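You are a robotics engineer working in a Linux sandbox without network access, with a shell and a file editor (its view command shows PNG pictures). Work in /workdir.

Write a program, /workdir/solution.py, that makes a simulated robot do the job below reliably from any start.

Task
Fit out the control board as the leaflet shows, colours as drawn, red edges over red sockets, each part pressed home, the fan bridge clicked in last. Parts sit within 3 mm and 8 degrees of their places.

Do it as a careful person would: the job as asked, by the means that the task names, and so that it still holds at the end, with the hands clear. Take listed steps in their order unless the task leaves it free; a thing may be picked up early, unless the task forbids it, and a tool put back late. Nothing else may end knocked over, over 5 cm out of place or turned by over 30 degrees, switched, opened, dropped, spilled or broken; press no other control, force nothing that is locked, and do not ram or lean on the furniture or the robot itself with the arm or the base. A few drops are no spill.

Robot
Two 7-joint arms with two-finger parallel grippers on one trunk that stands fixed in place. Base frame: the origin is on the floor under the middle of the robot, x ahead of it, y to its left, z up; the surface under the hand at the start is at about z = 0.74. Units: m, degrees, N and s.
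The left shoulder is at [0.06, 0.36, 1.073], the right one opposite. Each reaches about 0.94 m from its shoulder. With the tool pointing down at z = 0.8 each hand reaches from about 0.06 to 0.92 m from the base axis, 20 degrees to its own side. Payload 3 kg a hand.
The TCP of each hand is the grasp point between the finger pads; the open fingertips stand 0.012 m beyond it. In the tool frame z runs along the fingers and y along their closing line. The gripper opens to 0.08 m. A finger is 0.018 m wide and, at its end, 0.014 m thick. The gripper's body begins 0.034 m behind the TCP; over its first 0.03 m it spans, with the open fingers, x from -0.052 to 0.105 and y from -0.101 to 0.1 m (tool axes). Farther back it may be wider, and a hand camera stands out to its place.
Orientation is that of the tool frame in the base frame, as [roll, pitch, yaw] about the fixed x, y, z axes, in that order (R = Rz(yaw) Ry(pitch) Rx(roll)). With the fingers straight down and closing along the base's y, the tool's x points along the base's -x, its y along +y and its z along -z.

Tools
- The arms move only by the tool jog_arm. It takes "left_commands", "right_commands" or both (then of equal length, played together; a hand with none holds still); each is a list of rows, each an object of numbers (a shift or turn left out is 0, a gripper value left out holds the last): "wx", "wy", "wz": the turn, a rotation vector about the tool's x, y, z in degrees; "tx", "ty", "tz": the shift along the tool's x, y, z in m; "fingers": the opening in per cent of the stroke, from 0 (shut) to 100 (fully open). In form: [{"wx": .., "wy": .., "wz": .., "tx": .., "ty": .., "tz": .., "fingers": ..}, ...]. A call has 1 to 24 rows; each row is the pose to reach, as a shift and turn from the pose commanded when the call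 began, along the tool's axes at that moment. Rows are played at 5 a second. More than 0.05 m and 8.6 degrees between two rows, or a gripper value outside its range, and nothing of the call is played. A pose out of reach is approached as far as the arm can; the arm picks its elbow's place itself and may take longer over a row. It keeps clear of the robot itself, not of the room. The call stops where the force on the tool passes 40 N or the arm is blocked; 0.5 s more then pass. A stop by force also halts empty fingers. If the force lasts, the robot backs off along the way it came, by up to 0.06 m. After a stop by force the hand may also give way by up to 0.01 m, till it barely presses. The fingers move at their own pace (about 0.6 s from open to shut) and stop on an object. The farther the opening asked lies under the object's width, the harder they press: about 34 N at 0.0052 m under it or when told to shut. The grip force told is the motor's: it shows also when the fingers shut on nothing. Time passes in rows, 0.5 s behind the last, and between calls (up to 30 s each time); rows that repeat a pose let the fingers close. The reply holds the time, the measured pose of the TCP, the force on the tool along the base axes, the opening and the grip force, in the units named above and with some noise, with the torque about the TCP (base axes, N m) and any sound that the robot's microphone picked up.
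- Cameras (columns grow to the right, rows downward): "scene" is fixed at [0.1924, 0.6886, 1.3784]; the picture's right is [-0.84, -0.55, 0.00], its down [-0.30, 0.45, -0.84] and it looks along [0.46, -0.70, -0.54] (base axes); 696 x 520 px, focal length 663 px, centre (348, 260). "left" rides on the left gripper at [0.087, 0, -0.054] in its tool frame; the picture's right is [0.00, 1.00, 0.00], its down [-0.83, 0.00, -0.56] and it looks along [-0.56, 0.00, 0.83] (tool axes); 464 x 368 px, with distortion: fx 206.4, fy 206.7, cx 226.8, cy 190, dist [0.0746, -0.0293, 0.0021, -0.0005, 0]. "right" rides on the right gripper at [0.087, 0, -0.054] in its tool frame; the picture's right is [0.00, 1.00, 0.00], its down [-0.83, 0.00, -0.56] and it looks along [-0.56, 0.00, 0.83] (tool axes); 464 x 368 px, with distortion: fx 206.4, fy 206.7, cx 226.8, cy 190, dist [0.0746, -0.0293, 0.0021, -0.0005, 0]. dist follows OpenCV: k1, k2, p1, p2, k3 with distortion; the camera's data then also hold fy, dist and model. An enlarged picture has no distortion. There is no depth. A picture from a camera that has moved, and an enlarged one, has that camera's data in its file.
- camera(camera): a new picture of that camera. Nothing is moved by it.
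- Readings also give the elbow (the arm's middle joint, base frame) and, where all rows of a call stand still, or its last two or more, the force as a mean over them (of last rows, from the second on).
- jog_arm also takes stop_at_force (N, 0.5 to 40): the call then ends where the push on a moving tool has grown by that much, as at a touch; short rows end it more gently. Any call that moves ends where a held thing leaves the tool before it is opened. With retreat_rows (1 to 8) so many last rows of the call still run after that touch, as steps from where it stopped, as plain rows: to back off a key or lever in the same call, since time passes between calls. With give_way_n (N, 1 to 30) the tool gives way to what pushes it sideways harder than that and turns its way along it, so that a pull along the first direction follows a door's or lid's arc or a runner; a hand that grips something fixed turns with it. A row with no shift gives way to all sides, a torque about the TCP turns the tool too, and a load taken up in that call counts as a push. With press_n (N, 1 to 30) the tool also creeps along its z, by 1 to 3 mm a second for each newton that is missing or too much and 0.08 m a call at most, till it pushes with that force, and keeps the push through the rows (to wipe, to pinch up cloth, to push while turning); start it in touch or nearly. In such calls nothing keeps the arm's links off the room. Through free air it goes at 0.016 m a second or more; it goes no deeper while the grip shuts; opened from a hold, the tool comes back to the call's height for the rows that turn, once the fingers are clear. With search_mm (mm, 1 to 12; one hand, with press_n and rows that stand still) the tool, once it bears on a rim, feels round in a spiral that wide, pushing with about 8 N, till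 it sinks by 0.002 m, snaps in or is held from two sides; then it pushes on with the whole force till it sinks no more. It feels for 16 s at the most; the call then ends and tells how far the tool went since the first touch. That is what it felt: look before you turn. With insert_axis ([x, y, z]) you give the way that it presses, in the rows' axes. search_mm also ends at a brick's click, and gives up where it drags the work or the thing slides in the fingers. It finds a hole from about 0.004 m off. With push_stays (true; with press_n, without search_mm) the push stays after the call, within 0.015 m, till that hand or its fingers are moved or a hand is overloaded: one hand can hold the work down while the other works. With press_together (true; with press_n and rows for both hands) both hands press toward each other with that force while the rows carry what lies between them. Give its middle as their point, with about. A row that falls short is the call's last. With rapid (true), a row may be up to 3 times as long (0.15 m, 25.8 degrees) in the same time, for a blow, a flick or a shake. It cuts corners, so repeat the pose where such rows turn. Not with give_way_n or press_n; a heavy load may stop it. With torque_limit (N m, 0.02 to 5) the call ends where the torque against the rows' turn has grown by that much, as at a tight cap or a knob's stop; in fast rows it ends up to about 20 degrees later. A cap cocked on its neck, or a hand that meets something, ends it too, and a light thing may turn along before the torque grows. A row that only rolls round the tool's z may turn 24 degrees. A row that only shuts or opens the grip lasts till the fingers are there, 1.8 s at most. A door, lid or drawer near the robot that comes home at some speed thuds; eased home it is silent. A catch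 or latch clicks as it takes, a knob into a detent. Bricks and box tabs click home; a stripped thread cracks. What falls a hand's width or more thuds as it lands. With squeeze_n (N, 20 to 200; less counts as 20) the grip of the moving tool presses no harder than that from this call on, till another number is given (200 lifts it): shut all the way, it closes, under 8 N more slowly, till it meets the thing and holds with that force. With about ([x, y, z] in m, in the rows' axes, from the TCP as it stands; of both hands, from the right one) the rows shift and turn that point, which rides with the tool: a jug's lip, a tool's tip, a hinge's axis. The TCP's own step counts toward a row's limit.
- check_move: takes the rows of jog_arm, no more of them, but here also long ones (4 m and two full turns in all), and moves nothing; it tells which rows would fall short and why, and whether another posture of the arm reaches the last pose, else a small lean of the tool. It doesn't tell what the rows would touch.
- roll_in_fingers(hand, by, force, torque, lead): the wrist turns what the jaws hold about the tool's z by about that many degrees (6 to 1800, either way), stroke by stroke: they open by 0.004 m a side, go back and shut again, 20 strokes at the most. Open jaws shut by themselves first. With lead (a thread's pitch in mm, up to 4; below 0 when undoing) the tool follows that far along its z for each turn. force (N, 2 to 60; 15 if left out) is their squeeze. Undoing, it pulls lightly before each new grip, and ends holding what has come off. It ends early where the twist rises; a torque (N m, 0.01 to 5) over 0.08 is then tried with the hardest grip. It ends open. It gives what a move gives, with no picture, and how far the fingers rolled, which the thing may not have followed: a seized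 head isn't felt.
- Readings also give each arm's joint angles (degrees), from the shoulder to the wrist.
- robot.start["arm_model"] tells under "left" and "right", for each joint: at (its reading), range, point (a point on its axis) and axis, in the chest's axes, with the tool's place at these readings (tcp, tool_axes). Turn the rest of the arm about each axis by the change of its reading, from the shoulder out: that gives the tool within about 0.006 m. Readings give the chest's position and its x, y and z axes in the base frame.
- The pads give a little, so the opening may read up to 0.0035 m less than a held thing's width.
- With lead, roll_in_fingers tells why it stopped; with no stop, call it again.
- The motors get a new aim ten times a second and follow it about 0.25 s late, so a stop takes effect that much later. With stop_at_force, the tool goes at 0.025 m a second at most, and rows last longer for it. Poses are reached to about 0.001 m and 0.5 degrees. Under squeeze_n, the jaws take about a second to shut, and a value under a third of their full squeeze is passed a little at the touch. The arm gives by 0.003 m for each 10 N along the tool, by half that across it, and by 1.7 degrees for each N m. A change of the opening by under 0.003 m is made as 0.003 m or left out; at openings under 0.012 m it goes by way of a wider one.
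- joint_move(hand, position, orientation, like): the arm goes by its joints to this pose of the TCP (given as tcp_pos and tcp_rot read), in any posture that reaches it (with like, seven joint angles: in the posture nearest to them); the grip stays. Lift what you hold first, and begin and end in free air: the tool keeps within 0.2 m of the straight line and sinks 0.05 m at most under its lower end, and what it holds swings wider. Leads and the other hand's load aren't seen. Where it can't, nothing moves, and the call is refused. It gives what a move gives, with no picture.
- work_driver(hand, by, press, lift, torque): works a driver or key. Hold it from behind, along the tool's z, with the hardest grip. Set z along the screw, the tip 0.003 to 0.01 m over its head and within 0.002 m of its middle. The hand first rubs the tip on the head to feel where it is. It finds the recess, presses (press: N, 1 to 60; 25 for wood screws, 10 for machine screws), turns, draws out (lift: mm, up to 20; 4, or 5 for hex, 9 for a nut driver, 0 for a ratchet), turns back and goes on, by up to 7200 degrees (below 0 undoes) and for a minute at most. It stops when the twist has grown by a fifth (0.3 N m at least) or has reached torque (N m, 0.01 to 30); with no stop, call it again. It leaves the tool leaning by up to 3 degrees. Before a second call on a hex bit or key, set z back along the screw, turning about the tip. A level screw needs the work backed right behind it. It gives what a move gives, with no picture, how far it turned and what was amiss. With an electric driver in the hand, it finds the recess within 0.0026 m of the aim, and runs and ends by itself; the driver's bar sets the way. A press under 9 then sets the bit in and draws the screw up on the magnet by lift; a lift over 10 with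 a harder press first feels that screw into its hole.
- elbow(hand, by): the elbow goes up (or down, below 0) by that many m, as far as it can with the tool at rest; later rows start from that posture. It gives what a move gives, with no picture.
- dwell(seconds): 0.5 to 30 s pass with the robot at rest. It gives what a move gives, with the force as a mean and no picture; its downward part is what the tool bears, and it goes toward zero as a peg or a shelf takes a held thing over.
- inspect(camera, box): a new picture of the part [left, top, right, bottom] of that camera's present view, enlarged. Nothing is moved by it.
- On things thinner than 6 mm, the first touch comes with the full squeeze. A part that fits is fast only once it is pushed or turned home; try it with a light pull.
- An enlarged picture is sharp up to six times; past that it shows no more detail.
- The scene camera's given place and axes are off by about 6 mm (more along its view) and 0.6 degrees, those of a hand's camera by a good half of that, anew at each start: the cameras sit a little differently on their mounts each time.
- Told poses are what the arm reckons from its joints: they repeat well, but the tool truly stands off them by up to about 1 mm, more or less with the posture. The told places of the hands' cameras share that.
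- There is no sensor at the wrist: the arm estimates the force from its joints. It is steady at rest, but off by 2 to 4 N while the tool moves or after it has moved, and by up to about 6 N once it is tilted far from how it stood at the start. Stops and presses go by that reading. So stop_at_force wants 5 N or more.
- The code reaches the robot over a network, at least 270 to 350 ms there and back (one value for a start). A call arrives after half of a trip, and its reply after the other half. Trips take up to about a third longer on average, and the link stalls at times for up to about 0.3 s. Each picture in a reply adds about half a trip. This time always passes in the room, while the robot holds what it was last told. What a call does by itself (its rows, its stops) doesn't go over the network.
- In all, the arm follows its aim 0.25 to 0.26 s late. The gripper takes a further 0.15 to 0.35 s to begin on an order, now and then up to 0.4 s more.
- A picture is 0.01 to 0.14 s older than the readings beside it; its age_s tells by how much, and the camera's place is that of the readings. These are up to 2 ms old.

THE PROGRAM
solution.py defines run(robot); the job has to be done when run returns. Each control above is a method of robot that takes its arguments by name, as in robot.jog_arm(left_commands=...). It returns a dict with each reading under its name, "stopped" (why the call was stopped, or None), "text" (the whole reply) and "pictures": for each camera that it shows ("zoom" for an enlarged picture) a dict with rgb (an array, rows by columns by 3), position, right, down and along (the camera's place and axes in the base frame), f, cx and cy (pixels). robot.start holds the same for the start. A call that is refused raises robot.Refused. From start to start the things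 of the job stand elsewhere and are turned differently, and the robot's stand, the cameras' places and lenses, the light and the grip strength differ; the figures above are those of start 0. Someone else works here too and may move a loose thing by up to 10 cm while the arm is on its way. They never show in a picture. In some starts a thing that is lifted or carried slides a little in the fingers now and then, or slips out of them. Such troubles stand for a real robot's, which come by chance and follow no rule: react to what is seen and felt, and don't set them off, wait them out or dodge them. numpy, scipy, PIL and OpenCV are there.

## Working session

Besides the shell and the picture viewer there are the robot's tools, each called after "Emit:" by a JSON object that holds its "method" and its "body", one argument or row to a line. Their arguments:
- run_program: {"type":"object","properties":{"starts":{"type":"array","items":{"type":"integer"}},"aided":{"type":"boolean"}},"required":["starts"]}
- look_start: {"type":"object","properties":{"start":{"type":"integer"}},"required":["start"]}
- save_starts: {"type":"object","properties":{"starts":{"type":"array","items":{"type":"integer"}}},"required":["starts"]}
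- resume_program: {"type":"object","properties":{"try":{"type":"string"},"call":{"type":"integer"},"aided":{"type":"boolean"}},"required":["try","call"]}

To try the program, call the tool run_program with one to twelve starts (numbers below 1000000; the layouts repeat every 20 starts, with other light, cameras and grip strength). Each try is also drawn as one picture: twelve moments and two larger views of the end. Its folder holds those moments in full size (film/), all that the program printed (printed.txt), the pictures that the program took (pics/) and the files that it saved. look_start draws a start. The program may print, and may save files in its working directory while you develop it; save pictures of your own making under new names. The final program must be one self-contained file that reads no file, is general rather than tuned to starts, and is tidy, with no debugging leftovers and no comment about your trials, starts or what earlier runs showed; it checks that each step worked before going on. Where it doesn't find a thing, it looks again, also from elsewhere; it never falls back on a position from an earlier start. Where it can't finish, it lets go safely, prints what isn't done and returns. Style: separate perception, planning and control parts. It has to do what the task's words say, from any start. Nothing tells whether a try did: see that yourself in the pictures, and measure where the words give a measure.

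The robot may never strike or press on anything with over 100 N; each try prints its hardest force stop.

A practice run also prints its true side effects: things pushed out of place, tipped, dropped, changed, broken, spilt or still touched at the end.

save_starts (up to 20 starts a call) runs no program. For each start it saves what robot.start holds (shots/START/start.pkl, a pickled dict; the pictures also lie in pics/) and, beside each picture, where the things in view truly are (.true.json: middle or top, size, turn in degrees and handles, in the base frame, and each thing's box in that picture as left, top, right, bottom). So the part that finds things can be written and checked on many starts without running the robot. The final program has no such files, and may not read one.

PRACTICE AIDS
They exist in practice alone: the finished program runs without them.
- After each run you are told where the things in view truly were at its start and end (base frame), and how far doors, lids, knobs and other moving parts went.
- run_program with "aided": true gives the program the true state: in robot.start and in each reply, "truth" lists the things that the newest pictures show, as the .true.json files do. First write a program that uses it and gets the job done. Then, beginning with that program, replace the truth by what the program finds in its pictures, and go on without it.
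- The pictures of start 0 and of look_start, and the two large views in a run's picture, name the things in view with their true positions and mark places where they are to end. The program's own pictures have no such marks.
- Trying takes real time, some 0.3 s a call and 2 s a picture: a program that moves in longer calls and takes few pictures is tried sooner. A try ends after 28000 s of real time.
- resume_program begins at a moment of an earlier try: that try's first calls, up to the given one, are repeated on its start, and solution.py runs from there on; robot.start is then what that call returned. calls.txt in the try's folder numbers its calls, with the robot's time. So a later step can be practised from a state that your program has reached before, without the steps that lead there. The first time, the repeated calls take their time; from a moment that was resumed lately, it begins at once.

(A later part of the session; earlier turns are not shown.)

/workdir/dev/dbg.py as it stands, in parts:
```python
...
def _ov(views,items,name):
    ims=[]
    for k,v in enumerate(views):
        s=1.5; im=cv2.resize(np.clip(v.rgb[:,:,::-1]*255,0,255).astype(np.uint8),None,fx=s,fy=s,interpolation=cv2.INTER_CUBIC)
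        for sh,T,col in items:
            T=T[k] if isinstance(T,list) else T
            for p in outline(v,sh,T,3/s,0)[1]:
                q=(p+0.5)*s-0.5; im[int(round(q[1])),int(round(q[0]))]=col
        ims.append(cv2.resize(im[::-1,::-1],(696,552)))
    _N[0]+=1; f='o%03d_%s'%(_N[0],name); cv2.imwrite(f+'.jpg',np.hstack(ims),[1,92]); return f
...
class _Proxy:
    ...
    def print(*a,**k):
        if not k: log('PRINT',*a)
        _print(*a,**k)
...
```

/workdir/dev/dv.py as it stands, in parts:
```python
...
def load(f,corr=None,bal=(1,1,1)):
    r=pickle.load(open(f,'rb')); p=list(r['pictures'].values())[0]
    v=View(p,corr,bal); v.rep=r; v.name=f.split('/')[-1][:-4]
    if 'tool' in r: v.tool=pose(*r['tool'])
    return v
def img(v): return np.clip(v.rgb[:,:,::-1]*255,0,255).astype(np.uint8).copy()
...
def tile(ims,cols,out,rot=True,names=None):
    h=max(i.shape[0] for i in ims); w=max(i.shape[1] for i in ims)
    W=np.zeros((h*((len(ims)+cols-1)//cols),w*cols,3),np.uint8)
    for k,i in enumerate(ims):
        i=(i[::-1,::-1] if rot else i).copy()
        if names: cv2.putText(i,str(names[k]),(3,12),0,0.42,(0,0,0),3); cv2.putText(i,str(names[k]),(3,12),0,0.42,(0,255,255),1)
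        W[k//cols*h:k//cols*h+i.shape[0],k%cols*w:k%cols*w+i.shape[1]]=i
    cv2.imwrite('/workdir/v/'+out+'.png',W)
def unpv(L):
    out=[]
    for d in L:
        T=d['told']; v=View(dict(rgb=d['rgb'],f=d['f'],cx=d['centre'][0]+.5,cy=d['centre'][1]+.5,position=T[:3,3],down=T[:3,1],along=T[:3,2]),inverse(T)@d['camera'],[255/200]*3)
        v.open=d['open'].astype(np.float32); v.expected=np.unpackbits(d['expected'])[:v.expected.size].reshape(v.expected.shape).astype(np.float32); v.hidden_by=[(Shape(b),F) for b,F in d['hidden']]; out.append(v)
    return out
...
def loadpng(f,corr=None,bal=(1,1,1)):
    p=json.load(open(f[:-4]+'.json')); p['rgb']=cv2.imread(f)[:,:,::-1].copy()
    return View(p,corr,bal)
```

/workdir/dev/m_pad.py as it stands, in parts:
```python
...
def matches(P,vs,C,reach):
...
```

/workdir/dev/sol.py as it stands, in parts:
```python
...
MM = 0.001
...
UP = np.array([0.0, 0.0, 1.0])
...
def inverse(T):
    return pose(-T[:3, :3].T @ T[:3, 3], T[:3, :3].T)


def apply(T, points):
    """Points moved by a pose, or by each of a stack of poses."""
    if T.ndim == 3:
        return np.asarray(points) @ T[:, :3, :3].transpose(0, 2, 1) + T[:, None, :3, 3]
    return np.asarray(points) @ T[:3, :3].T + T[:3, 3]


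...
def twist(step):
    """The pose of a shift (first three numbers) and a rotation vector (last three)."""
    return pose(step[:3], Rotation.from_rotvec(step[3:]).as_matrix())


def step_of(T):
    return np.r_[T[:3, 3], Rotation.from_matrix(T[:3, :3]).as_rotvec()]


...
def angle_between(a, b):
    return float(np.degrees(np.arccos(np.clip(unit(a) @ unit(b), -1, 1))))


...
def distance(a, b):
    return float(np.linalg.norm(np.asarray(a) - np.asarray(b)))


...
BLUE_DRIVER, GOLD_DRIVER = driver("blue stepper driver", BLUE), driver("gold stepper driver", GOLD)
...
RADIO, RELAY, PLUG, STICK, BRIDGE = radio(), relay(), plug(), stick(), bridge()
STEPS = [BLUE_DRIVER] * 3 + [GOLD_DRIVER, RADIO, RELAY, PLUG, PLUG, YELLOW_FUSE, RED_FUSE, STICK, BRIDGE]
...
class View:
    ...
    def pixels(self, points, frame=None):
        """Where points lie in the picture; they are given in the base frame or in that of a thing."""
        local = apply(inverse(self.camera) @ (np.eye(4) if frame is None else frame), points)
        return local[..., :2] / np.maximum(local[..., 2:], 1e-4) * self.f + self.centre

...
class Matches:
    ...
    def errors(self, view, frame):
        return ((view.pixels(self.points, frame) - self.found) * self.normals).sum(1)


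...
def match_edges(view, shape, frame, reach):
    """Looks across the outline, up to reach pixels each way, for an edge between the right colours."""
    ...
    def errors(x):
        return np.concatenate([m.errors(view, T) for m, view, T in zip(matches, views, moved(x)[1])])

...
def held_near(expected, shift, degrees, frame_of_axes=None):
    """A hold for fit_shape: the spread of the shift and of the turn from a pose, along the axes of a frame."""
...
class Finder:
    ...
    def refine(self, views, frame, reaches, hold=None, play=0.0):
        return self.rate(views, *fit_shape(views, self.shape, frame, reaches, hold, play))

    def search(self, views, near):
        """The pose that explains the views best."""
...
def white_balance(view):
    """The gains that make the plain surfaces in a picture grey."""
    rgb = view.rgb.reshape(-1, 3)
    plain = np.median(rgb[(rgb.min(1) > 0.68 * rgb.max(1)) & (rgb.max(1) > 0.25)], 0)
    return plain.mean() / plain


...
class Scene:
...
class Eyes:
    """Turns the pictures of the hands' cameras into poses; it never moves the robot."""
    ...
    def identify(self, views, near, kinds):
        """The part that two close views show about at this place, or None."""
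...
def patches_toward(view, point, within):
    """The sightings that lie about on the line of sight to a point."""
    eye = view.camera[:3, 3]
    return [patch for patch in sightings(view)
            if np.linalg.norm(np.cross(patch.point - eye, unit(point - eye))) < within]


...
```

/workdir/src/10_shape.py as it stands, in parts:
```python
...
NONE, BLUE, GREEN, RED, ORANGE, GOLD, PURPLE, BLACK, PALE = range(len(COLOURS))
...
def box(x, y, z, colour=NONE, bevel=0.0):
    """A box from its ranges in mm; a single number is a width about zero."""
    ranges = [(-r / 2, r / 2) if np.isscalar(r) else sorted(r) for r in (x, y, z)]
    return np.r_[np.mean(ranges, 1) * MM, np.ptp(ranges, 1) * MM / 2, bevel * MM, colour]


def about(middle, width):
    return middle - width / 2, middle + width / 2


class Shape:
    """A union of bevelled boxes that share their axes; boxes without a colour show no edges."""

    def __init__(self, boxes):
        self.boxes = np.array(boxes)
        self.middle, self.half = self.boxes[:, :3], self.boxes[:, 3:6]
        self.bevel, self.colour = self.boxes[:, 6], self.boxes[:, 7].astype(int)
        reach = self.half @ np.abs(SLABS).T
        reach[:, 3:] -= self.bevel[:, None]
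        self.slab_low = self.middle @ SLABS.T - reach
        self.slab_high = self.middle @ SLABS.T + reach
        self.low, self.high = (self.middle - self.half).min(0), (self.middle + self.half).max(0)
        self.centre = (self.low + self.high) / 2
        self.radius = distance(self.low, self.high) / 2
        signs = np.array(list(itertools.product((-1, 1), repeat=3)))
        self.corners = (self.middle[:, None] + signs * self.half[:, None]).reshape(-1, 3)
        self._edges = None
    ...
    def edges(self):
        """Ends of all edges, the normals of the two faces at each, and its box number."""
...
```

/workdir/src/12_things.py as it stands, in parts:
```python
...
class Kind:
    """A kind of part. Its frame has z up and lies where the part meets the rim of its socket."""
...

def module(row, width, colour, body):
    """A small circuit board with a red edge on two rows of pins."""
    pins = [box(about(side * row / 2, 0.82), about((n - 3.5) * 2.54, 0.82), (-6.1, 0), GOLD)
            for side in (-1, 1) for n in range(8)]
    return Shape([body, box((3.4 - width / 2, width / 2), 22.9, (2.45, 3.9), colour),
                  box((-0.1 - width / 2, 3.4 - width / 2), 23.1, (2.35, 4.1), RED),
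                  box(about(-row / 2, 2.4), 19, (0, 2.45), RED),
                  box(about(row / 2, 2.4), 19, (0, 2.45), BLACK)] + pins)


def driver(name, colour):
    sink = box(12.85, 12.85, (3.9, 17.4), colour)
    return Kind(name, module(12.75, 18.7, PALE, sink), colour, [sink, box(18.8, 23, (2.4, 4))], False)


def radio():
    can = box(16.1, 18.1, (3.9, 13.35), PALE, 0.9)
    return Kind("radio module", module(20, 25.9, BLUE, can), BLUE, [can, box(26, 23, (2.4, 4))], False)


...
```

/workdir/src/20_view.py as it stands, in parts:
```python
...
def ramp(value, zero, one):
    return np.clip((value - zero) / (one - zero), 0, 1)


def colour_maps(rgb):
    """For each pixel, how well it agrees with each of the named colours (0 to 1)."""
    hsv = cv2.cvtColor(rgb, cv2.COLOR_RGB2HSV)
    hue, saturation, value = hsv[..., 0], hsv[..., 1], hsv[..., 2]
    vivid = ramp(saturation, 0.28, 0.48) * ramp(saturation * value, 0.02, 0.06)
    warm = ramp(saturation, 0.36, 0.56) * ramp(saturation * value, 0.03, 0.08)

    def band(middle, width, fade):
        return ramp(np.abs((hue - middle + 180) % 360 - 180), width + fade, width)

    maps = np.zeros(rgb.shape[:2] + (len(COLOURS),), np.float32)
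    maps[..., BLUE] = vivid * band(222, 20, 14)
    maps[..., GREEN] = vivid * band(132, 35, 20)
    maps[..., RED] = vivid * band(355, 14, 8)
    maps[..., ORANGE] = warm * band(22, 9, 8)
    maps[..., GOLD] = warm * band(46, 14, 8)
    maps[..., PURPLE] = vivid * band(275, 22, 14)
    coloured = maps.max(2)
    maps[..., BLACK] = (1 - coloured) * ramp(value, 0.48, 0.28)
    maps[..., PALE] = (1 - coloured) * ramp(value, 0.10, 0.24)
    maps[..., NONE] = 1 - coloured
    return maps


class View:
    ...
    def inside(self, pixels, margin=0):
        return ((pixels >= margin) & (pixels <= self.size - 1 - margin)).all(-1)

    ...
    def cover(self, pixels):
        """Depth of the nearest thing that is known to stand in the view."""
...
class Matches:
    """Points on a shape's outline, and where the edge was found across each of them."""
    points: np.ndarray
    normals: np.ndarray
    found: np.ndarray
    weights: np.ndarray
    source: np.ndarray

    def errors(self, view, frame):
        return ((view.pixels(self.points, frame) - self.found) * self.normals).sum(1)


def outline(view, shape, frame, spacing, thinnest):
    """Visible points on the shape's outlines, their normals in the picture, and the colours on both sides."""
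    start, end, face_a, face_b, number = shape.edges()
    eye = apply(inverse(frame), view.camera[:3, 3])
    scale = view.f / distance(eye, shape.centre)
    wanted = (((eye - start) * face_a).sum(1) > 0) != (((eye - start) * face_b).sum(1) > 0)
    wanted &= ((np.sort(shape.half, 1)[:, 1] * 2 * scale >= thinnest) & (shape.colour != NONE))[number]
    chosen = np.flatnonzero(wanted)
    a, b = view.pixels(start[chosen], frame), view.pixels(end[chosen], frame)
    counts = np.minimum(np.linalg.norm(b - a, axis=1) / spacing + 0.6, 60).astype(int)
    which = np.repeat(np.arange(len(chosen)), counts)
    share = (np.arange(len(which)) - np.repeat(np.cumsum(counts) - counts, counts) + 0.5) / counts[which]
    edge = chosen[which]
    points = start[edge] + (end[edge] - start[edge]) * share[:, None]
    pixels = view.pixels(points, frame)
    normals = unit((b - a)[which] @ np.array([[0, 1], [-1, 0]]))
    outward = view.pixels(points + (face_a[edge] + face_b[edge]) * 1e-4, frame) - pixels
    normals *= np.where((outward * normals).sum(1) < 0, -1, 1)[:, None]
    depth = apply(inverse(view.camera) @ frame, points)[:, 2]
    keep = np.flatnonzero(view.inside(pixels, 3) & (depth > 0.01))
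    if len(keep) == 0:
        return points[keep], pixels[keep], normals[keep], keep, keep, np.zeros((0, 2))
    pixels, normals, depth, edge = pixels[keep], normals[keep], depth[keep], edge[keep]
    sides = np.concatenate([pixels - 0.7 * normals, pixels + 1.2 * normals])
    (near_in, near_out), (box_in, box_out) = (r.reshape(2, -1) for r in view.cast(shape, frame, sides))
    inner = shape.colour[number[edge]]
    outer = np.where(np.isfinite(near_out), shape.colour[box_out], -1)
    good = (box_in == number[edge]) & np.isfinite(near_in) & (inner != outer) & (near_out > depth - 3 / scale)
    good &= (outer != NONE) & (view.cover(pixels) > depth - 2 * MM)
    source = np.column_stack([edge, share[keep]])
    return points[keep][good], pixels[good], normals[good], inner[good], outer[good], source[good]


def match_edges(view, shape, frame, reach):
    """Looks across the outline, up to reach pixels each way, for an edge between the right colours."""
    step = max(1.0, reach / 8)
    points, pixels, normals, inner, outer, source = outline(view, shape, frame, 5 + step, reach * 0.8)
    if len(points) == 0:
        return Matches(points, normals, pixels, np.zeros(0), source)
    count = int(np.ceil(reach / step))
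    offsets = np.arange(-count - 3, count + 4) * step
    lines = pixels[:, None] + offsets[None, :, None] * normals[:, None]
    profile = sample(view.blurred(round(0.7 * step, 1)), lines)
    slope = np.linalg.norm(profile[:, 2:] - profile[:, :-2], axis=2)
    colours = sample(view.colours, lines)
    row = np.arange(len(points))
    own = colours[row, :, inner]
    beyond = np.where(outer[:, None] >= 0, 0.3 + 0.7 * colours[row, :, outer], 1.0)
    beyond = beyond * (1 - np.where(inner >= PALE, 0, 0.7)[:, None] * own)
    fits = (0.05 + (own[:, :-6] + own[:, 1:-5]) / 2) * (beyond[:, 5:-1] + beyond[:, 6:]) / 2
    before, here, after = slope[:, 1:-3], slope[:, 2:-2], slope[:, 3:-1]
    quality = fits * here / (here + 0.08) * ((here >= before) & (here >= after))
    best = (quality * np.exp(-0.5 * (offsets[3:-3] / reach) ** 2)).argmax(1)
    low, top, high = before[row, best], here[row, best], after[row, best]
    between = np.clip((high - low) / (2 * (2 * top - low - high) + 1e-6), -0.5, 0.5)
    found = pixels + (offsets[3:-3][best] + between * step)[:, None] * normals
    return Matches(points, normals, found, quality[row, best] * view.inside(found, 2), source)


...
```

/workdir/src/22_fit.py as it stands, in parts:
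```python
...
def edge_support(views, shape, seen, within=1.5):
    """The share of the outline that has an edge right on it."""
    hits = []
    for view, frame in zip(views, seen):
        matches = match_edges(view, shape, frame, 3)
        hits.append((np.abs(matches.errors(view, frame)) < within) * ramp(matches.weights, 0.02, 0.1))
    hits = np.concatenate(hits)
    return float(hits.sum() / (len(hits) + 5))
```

View /workdir/v/a.png

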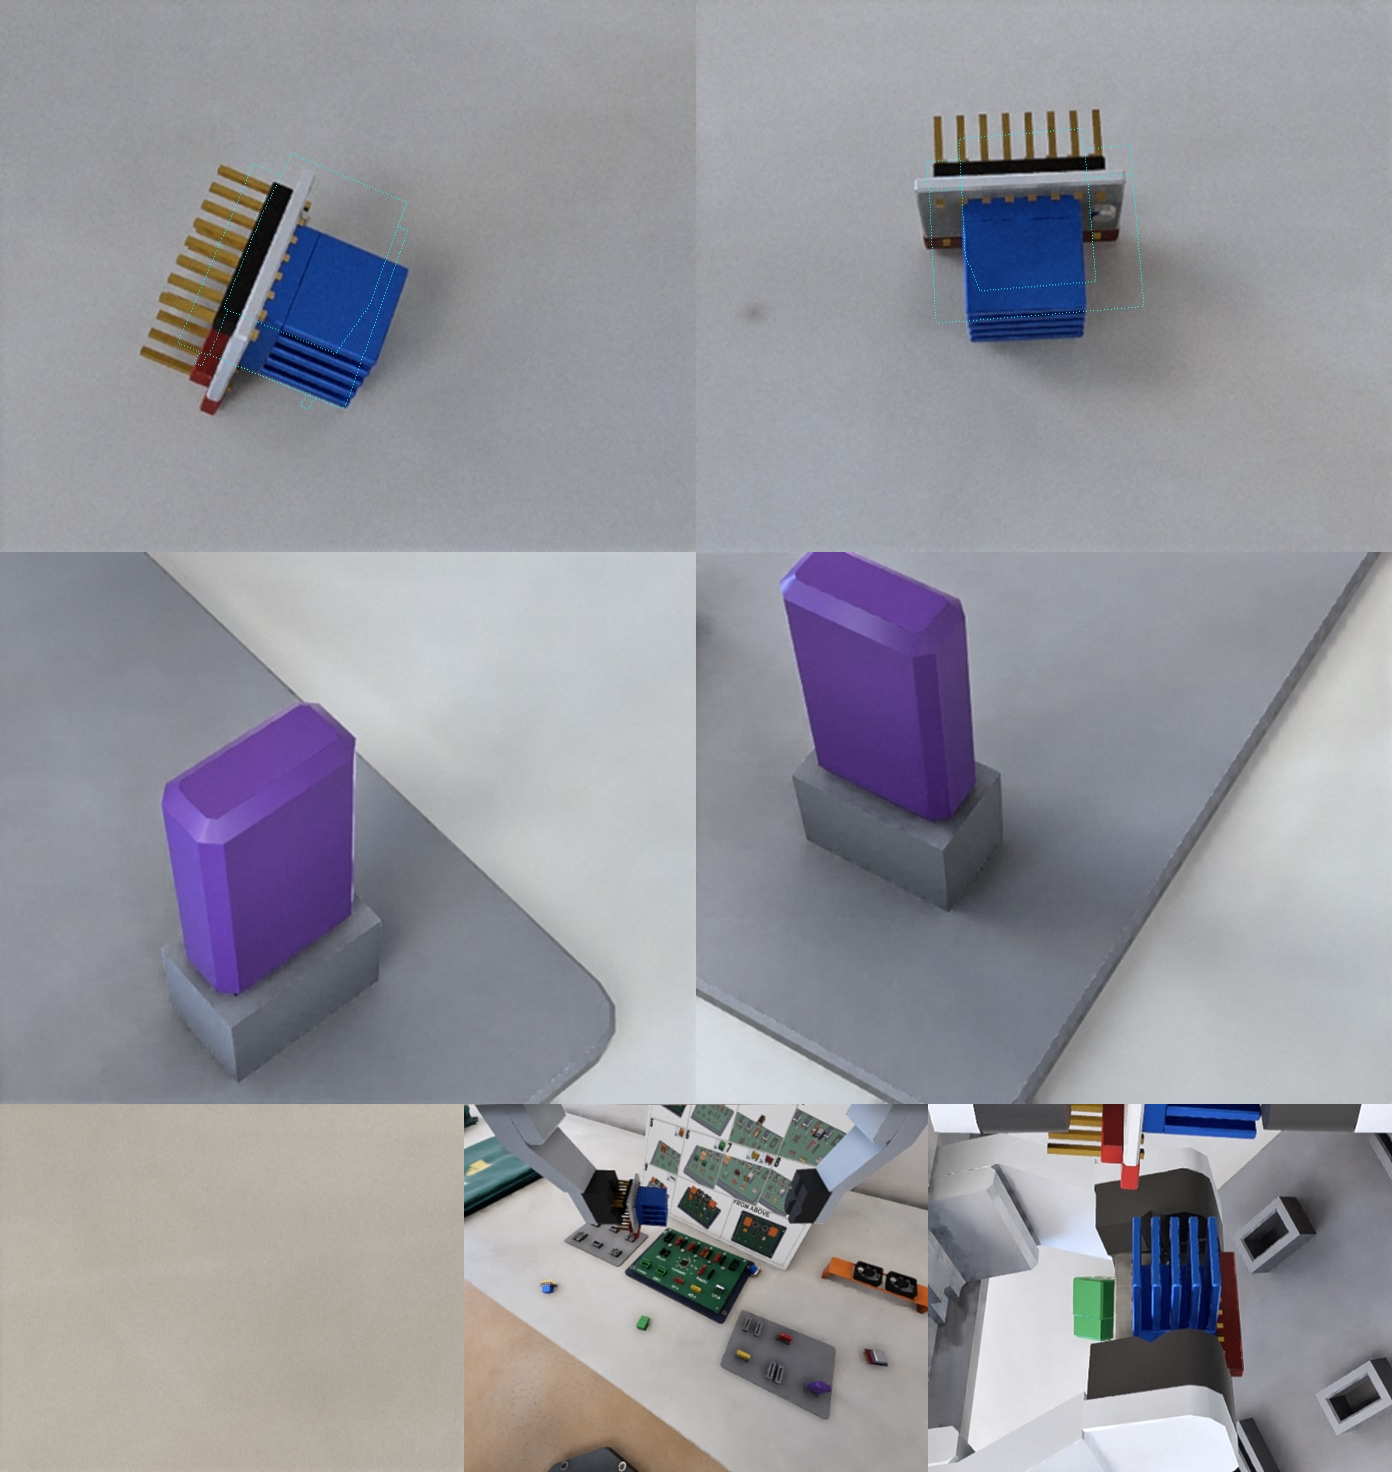

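```bash
cd /workdir && grep -n "1[67][0-9]\.[0-9] s inspect\| 9[0-9]\.[0-9] s inspect" runs/012_start0/calls.txt | tr '\n' ';'; ls runs/012_start0/pics | grep png | sed -n 22,62p | tr '\n' ' '; cat > dev/t15.py <<'E'
from dv import *
corr=twist(np.r_[np.array([0.5,-2.4,2.0])*MM,np.radians([0,-0.4,0.2])])
bal=white_balance(loadpng('/workdir/runs/012_start0/pics/000_left.png'))
vs=[loadpng('/workdir/runs/012_start0/pics/%03d_zoom.png'%n,corr,bal) for n in (114,116)]
e=Eyes(None,Scene()); F=e.finders[BLUE_DRIVER]; old=F.refine
def rf(views,frame,reaches,*a,**k):
    m=old(views,frame,reaches,*a,**k); print(len(reaches),'tilt %.0f -> %.0f s%.2f c%.2f score %.3f'%(angle_between(frame[:3,2],UP),angle_between(m.frame[:3,2],UP),m.support,m.colour,m.score),apply(frame,F.shape.centre)*1000,apply(m.frame,F.shape.centre)*1000,[round(distance(s[:3,3],m.frame[:3,3])*1000,1) for s in m.seen]); return m
F.refine=rf
r=e.identify(vs,np.array([0.508,0.162,0.752]),[BLUE_DRIVER])
V,near,kinds=pickle.load(open('/workdir/runs/012_start0/o003_id.pkl','rb')); V=unpv(V); print(near,kinds)
F=e.finders[STICK]; old=F.refine; F.refine=rf
print([[(p.point*1000,p.areas*1e6) for p in patches_toward(v,near,0.018)] for v in V])
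r=e.identify(V,near,[STICK])
E
cd dev; python t15.py
```

```text
48:48 90.6 s inspect;50:50 94.8 s inspect;52:52 98.1 s inspect;85:85 162.4 s inspect;87:87 165.7 s inspect;89:89 169.0 s inspect;91:91 173.7 s inspect;93:93 177.0 s inspect;059_zoom.png 061_zoom.png 064_zoom.png 066_zoom.png 069_zoom.png 071_zoom.png 074_zoom.png 076_zoom.png 079_zoom.png 081_zoom.png 084_zoom.png 086_zoom.png 089_zoom.png 091_zoom.png 095_zoom.png 097_zoom.png 100_zoom.png 102_zoom.png 105_zoom.png 107_zoom.png 109_zoom.png 112_zoom.png 114_zoom.png 116_zoom.png 119_zoom.png 121_zoom.png 125_zoom.png 131_zoom.png 138_zoom.png 148_zoom.png 150_left.png 153_left.png 157_right.png 159_right.png 161_right.png 164_right.png 166_zoom.png 168_zoom.png 170_zoom.png 173_zoom.png 176_zoom.png 5 tilt 50 -> 51 s0.36 c0.67 score 0.215 [503.49 155.17 750.33] [504.52 156.55 749.74] [0.9, 0.4]
5 tilt 16 -> 19 s0.46 c0.81 score 0.302 [502.53 158.99 748.44] [505.62 158.68 744.75] [0.7, 1.4]
5 tilt 98 -> 106 s0.93 c0.90 score 0.485 [507.25 160.27 750.73] [508.75 161.26 749.31] [1.3, 1.6]
5 tilt 25 -> 23 s0.23 c0.77 score 0.225 [501.96 161.22 747.33] [503.34 160.25 746.  ] [0.7, 0.2]
5 tilt 21 -> 18 s0.55 c0.82 score 0.334 [504.08 156.58 747.24] [506.17 159.04 743.09] [3.1, 1.0]
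5 tilt 19 -> 17 s0.42 c0.80 score 0.278 [502.59 158.36 747.15] [505.66 158.89 744.09] [1.8, 1.3]
5 tilt 17 -> 15 s0.35 c0.77 score 0.253 [504.08 156.58 747.24] [505.66 158.5  743.41] [1.0, 1.6]
5 tilt 52 -> 49 s0.39 c0.75 score 0.239 [505.4 160.4 749.7] [507.1  160.38 746.73] [0.2, 0.8]
6 tilt 106 -> 106 s0.91 c0.89 score 0.479 [508.75 161.26 749.31] [508.68 161.22 749.33] [1.2, 1.2]
6 tilt 18 -> 17 s0.51 c0.81 score 0.317 [506.17 159.04 743.09] [505.8  159.35 743.49] [0.6, 1.6]
6 tilt 19 -> 18 s0.55 c0.83 score 0.337 [505.62 158.68 744.75] [506.99 158.64 742.01] [3.5, 2.2]
[ 0.59 -0.34  0.75] ['relay', 'blue stepper driver', 'yellow fuse', 'radio module', 'gold stepper driver', 'terminal plug', 'red fuse', 'firmware stick']
[[(array([ 590.01, -328.3 ,  752.  ]), array([  0.  ,   0.85,   0.  ,   0.  ,   0.  ,   0.  , 470.56,   0.  ,   0.  ]))], []]
```

```bash
cd /workdir && cat > dev/t17.py <<'E'
from dv import *
K={k.name:k for k in STEPS}
e=Eyes(None,Scene()); ims=[]
for f in sys.argv[1:]:
    V,name,frame,a,k=pickle.load(open(f,'rb')); V=unpv(V); kind=K[name]; F=e.finders[kind]; v=V[0]
    tool=a[2]
    m0=F.refine(V,frame,np.geomspace(20,2,7),held_near(frame,np.asarray(a[0]),np.asarray(a[1]),tool))
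    m=F.search(V,apply(frame,kind.shape.centre))
    for q in (m0,m):
        s=step_of(inverse(frame)@q.frame); print('s%.2f c%.2f score %.3f'%(q.support,q.colour,q.score),s[:3]*1000,np.degrees(s[3:]))
        im=cv2.resize(img(v),None,fx=1.5,fy=1.5); M=match_edges(v,kind.shape,q.seen[0],3); er=M.errors(v,q.seen[0]); px=v.pixels(M.points,q.seen[0])
        for p,w,x in zip(px,M.weights,er): cv2.circle(im,tuple(int(c) for c in (p+.5)*1.5),2,(0,255,0) if abs(x)<1.5 and w>0.08 else (0,255,255) if abs(x)<1.5 else (0,0,255),-1)
        ims.append(im)
tile(ims,2,'a')
E
cd dev; python t17.py ../runs/012_start4/o028_conf.pkl ../runs/011_start4/o043_conf.pkl
```

```text
s0.49 c0.86 score 0.285 [-0.91  0.23 -0.92] [ 0.05 -3.25 -0.15]
s0.68 c0.89 score 0.331 [-2.99 -0.03  3.48] [-2.47 35.38  1.57]
s0.56 c0.74 score 0.220 [-0.14  1.06 -1.27] [2.28 0.44 0.14]
s0.32 c0.72 score 0.128 [-11.91  -0.85   8.2 ] [121.87  46.54 107.2 ]
```

View /workdir/v/a.png

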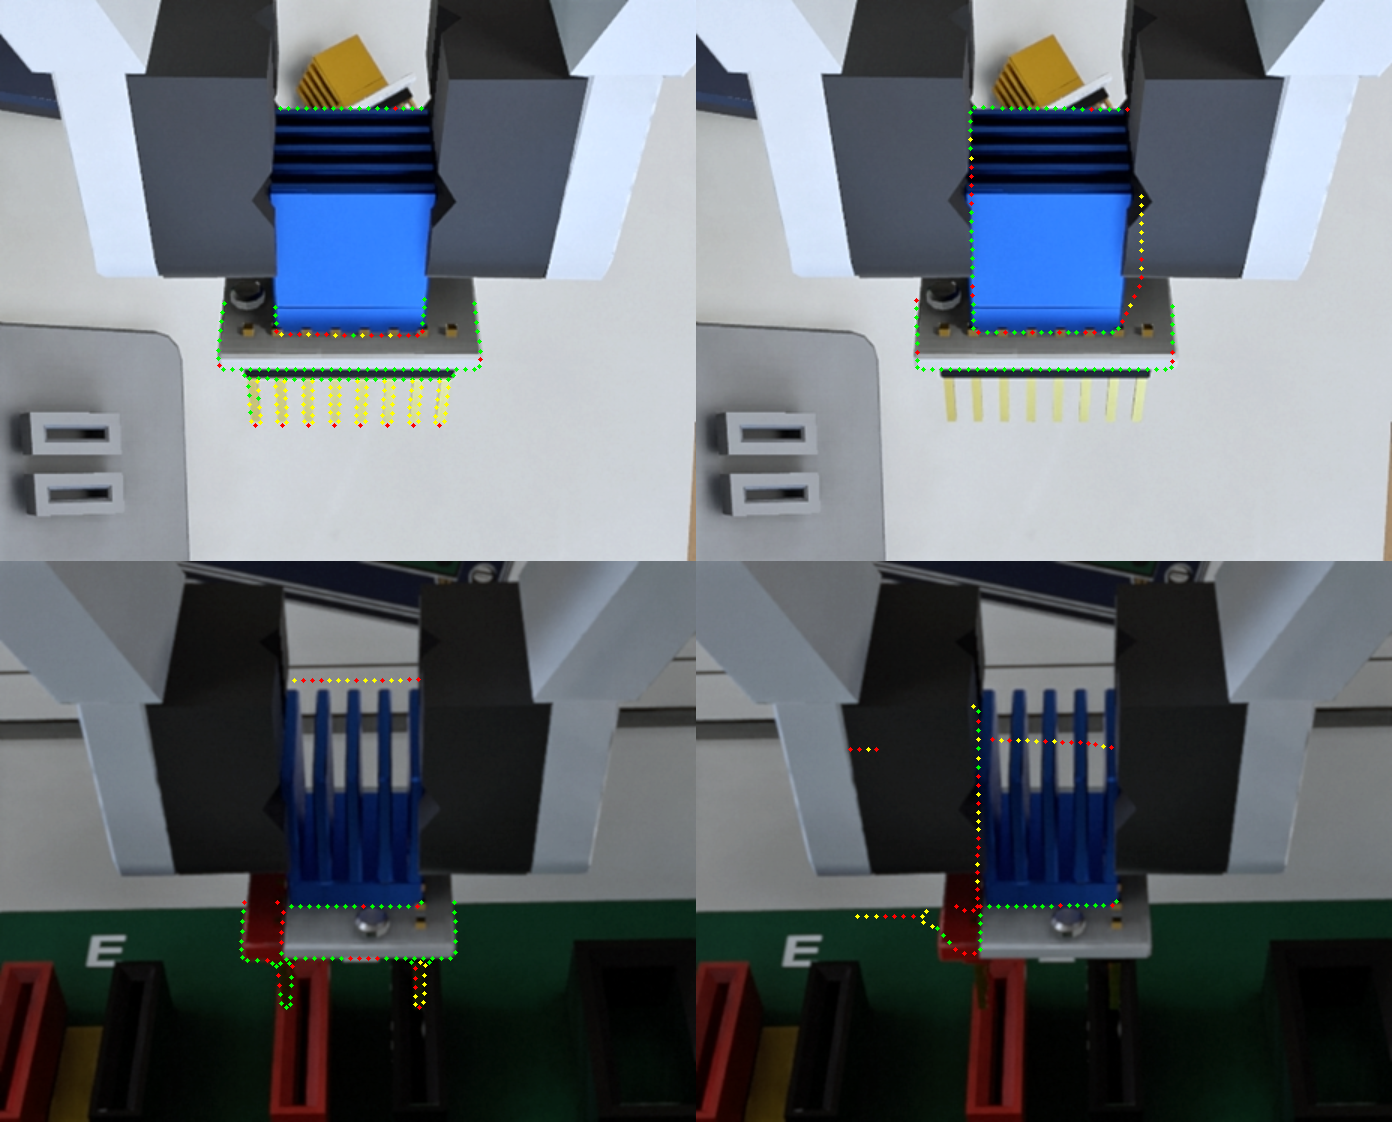

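```bash
cd /workdir && cp -r src /tmp/src_a && python - <<'E'
def sub(p,a,b,n=1):
    s=open(p).read(); assert s.count(a)>=1,(p,a); open(p,'w').write(s.replace(a,b))
sub('src/10_shape.py','''    """A union of bevelled boxes that share their axes; boxes without a colour show no edges."""

    def __init__(self, boxes):
        self.boxes = np.array(boxes)
''','''    """A union of bevelled boxes that share their axes; boxes without a colour show no edges.

    fine is the same shape in more detail, for the last rounds of a fit.
    """

    def __init__(self, boxes, fine=None):
        self.boxes, self.fine = np.array(boxes), fine or self
''')
sub('src/12_things.py','''    return Shape([body, box((3.4''','''    return Shape(body + [box((3.4''')
sub('src/12_things.py','''                  box((-0.1 - width / 2, 3.4 - width / 2), 23.1, (2.35, 4.1), RED),
                  box(about(-row / 2, 2.4), 19, (0, 2.45), RED),
                  box(about(row / 2, 2.4), 19, (0, 2.45), BLACK)] + pins)''','''                         box((-0.1 - width / 2, 3.4 - width / 2), 23.1, (2.35, 4.1), RED),
                         box(about(-row / 2, 2.4), 19, (0, 2.45), RED),
                         box(about(row / 2, 2.4), 19, (0, 2.45), BLACK)] + pins, fine)''')
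sub('src/12_things.py','def module(row, width, colour, body):','def module(row, width, colour, body, fine=None):')
sub('src/12_things.py','''    return Kind(name, module(12.75, 18.7, PALE, sink), colour, [sink, box(18.8, 23, (2.4, 4))], False)''','''    fins = [box(about(n * 2.93, 1.13), 12.85, (6.5, 17.4), colour) for n in range(-2, 3)]
    fine = module(12.75, 18.7, PALE, fins + [box(12.85, 12.85, (3.9, 6.5), colour)])
    return Kind(name, module(12.75, 18.7, PALE, [sink], fine), colour, [sink, box(18.8, 23, (2.4, 4))], False)''')
sub('src/12_things.py','module(20, 25.9, BLUE, can)','module(20, 25.9, BLUE, [can])')
sub('src/20_view.py','''    warm = ramp(saturation, 0.36, 0.56) * ramp''','''    warm = ramp(saturation * (1 + 0.8 * ramp(value, 0.88, 0.98)), 0.36, 0.56) * ramp''')
s=open('src/20_view.py').read()
old=s[s.index("def outline("):s.index("    chosen = np.flatnonzero(wanted)")]
new='''def outline(view, shape, frame, spacing, thinnest, creases=False):
    """Visible points on the shape's edges, their normals in the picture, and the colours on both sides."""
    start, end, face_a, face_b, number = shape.edges()
    eye = apply(inverse(frame), view.camera[:3, 3])
    scale = view.f / distance(eye, shape.centre)
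    facing = sum(((eye - start) * face).sum(1) > 0 for face in (face_a, face_b))
    wanted = (facing == 1) | (facing == 2) & creases
    wanted &= ((np.sort(shape.half, 1)[:, 1] * 2 * scale >= thinnest) & (shape.colour != NONE))[number]
'''
s=s.replace(old,new)
s=s.replace("return points[keep], pixels[keep], normals[keep], keep, keep, np.zeros((0, 2))","return points[keep], pixels[keep], normals[keep], keep, keep")
old=s[s.index("    good = (box_in == number[edge])"):s.index("    count = int(np.ceil(reach / step))")]
new='''    shaded = np.where(facing[edge] == 2, box_out == box_in, creases & (near_out > depth + 0.8 * MM))
    good = (box_in == number[edge]) & np.isfinite(near_in) & (near_out > depth - 3 / scale)
    good &= np.where(inner == outer, shaded, outer != NONE) & (view.cover(pixels) > depth - 2 * MM)
    return points[keep][good], pixels[good], normals[good], inner[good], outer[good]


def match_edges(view, shape, frame, reach):
    """Looks across the outline, up to reach pixels each way, for an edge between the right colours."""
    step, fine = max(1.0, reach / 8), reach <= 4
    points, pixels, normals, inner, outer = outline(view, shape.fine if fine else shape, frame, 5 + step, reach * 0.8, fine)
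    if len(points) == 0:
        return Matches(points, normals, pixels, np.zeros(0), inner == outer)
'''
s=s.replace(old,new)
s=s.replace("np.where(inner >= PALE, 0, 0.7)","np.where((inner >= PALE) | (inner == outer), 0, 0.7)")
s=s.replace("view.inside(found, 2), source)","view.inside(found, 2), inner == outer)").replace("    source: np.ndarray\n","    faint: np.ndarray\n")
s=s.replace('''"""Points on a shape's outline, and where the edge was found across each of them."""''','''"""Points on a shape's edges, and where each was found; faint ones have one colour on both sides."""''')
open('src/20_view.py','w').write(s)
sub('src/22_fit.py','''        hits.append((np.abs(matches.errors(view, frame)) < within) * ramp(matches.weights, 0.02, 0.1))''','''        hits.append(((np.abs(matches.errors(view, frame)) < within) * ramp(matches.weights, 0.02, 0.1))[~matches.faint])''')
E
dev/build.sh; cd dev;  sed -i 's/outline(v,sh,T,3\/s,0)/outline(v,sh.fine,T,3\/s,0,True)/' dv.py dbg.py; python t17.py ../runs/012_start4/o028_conf.pkl ../runs/011_start4/o043_conf.pkl
```

```text
s0.43 c0.86 score 0.274 [-1.69  0.19 -1.26] [-0.17 -1.68  0.13]
s0.66 c0.89 score 0.327 [-3.05 -0.04  3.47] [-2.54 35.89  1.56]
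s0.55 c0.74 score 0.219 [-0.    1.21 -1.43] [ 2.09  0.48 -0.38]
s0.30 c0.72 score 0.122 [-11.96  -1.04   8.27] [121.91  47.01 107.3 ]
```

View /workdir/v/a.png

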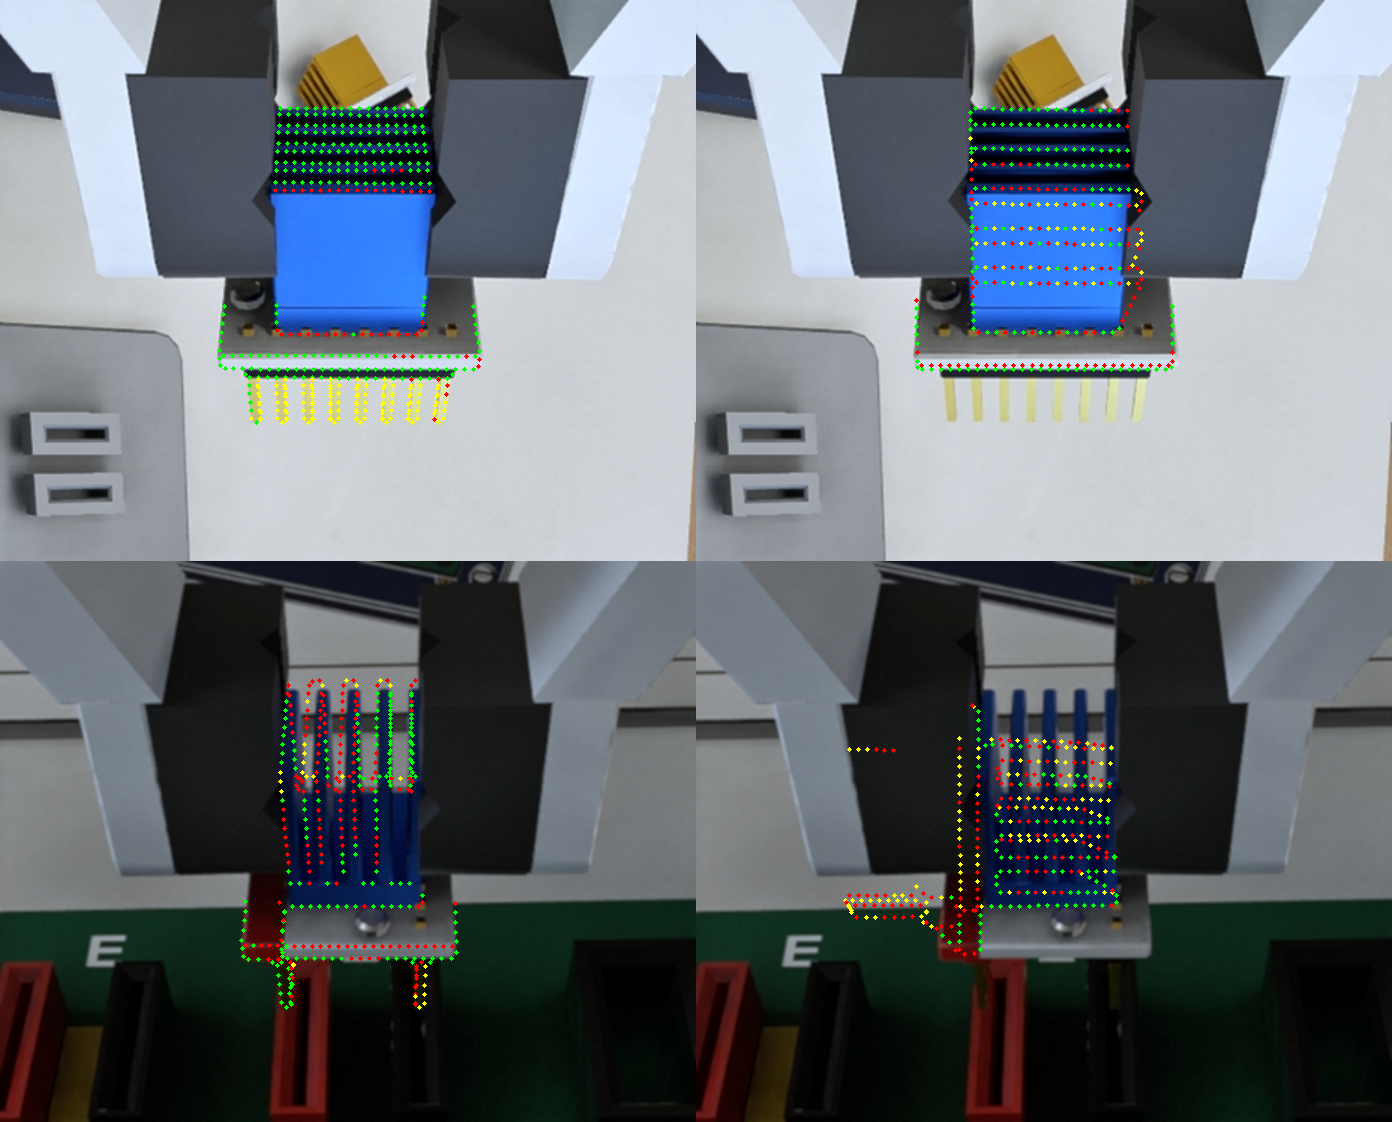

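```bash
cd /workdir && cat > dev/t15.py <<'E'
from dv import *
for f,pts in (('012_start4/o028_conf',[(256,400),(282,400),(335,400),(413,400),(440,400),(300,450),(300,362),(330,250)]),('011_start4/o043_conf',[(283,430),(420,430),(330,370),(265,340),(325,160)])):
    V,name,frame,a,k=pickle.load(open('../runs/%s.pkl'%f,'rb')); v=unpv(V)[0]
    hsv=cv2.cvtColor(cv2.GaussianBlur(v.rgb,(0,0),0.8),cv2.COLOR_RGB2HSV)
    for x,y in pts:
        X,Y=int(v.size[0]-1-x/1.5+.5),int(v.size[1]-1-y/1.5+.5); print(v.rgb[Y,X],hsv[Y,X],v.colours[Y,X])
E
cd dev; python t15.py
```

```text
[0.79 0.77 0.53] [56.29  0.31  0.77] [1. 0. 0. 0. 0. 0. 0. 0. 1.]
[0.81 0.8  0.52] [58.68  0.34  0.8 ] [1. 0. 0. 0. 0. 0. 0. 0. 1.]
[0.82 0.84 0.57] [62.76  0.3   0.83] [1. 0. 0. 0. 0. 0. 0. 0. 1.]
[0.86 0.88 0.68] [67.21  0.23  0.86] [1. 0. 0. 0. 0. 0. 0. 0. 1.]
[0.89 0.92 0.72] [68.02  0.22  0.87] [1. 0. 0. 0. 0. 0. 0. 0. 1.]
[0.81 0.84 0.86] [206.56   0.05   0.85] [1. 0. 0. 0. 0. 0. 0. 0. 1.]
[0.83 0.87 0.94] [216.6    0.12   0.94] [1. 0. 0. 0. 0. 0. 0. 0. 1.]
[0.2  0.51 1.  ] [217.06   0.8    1.  ] [0. 1. 0. 0. 0. 0. 0. 0. 0.]
[0.11 0.07 0.  ] [38.1   0.97  0.12] [0.   0.   0.   0.   0.11 1.   0.   0.   0.  ]
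[0.06 0.09 0.01] [78.95  0.82  0.09] [0.9 0.  0.1 0.  0.  0.  0.  0.9 0. ]
[0.36 0.38 0.39] [208.24   0.08   0.39] [1.   0.   0.   0.   0.   0.   0.   0.43 1.  ]
[0.14 0.01 0.01] [359.98   0.87   0.14] [0. 0. 0. 1. 0. 0. 0. 0. 0.]
[0.06 0.12 0.26] [221.41   0.71   0.29] [0. 1. 0. 0. 0. 0. 0. 0. 0.]
```

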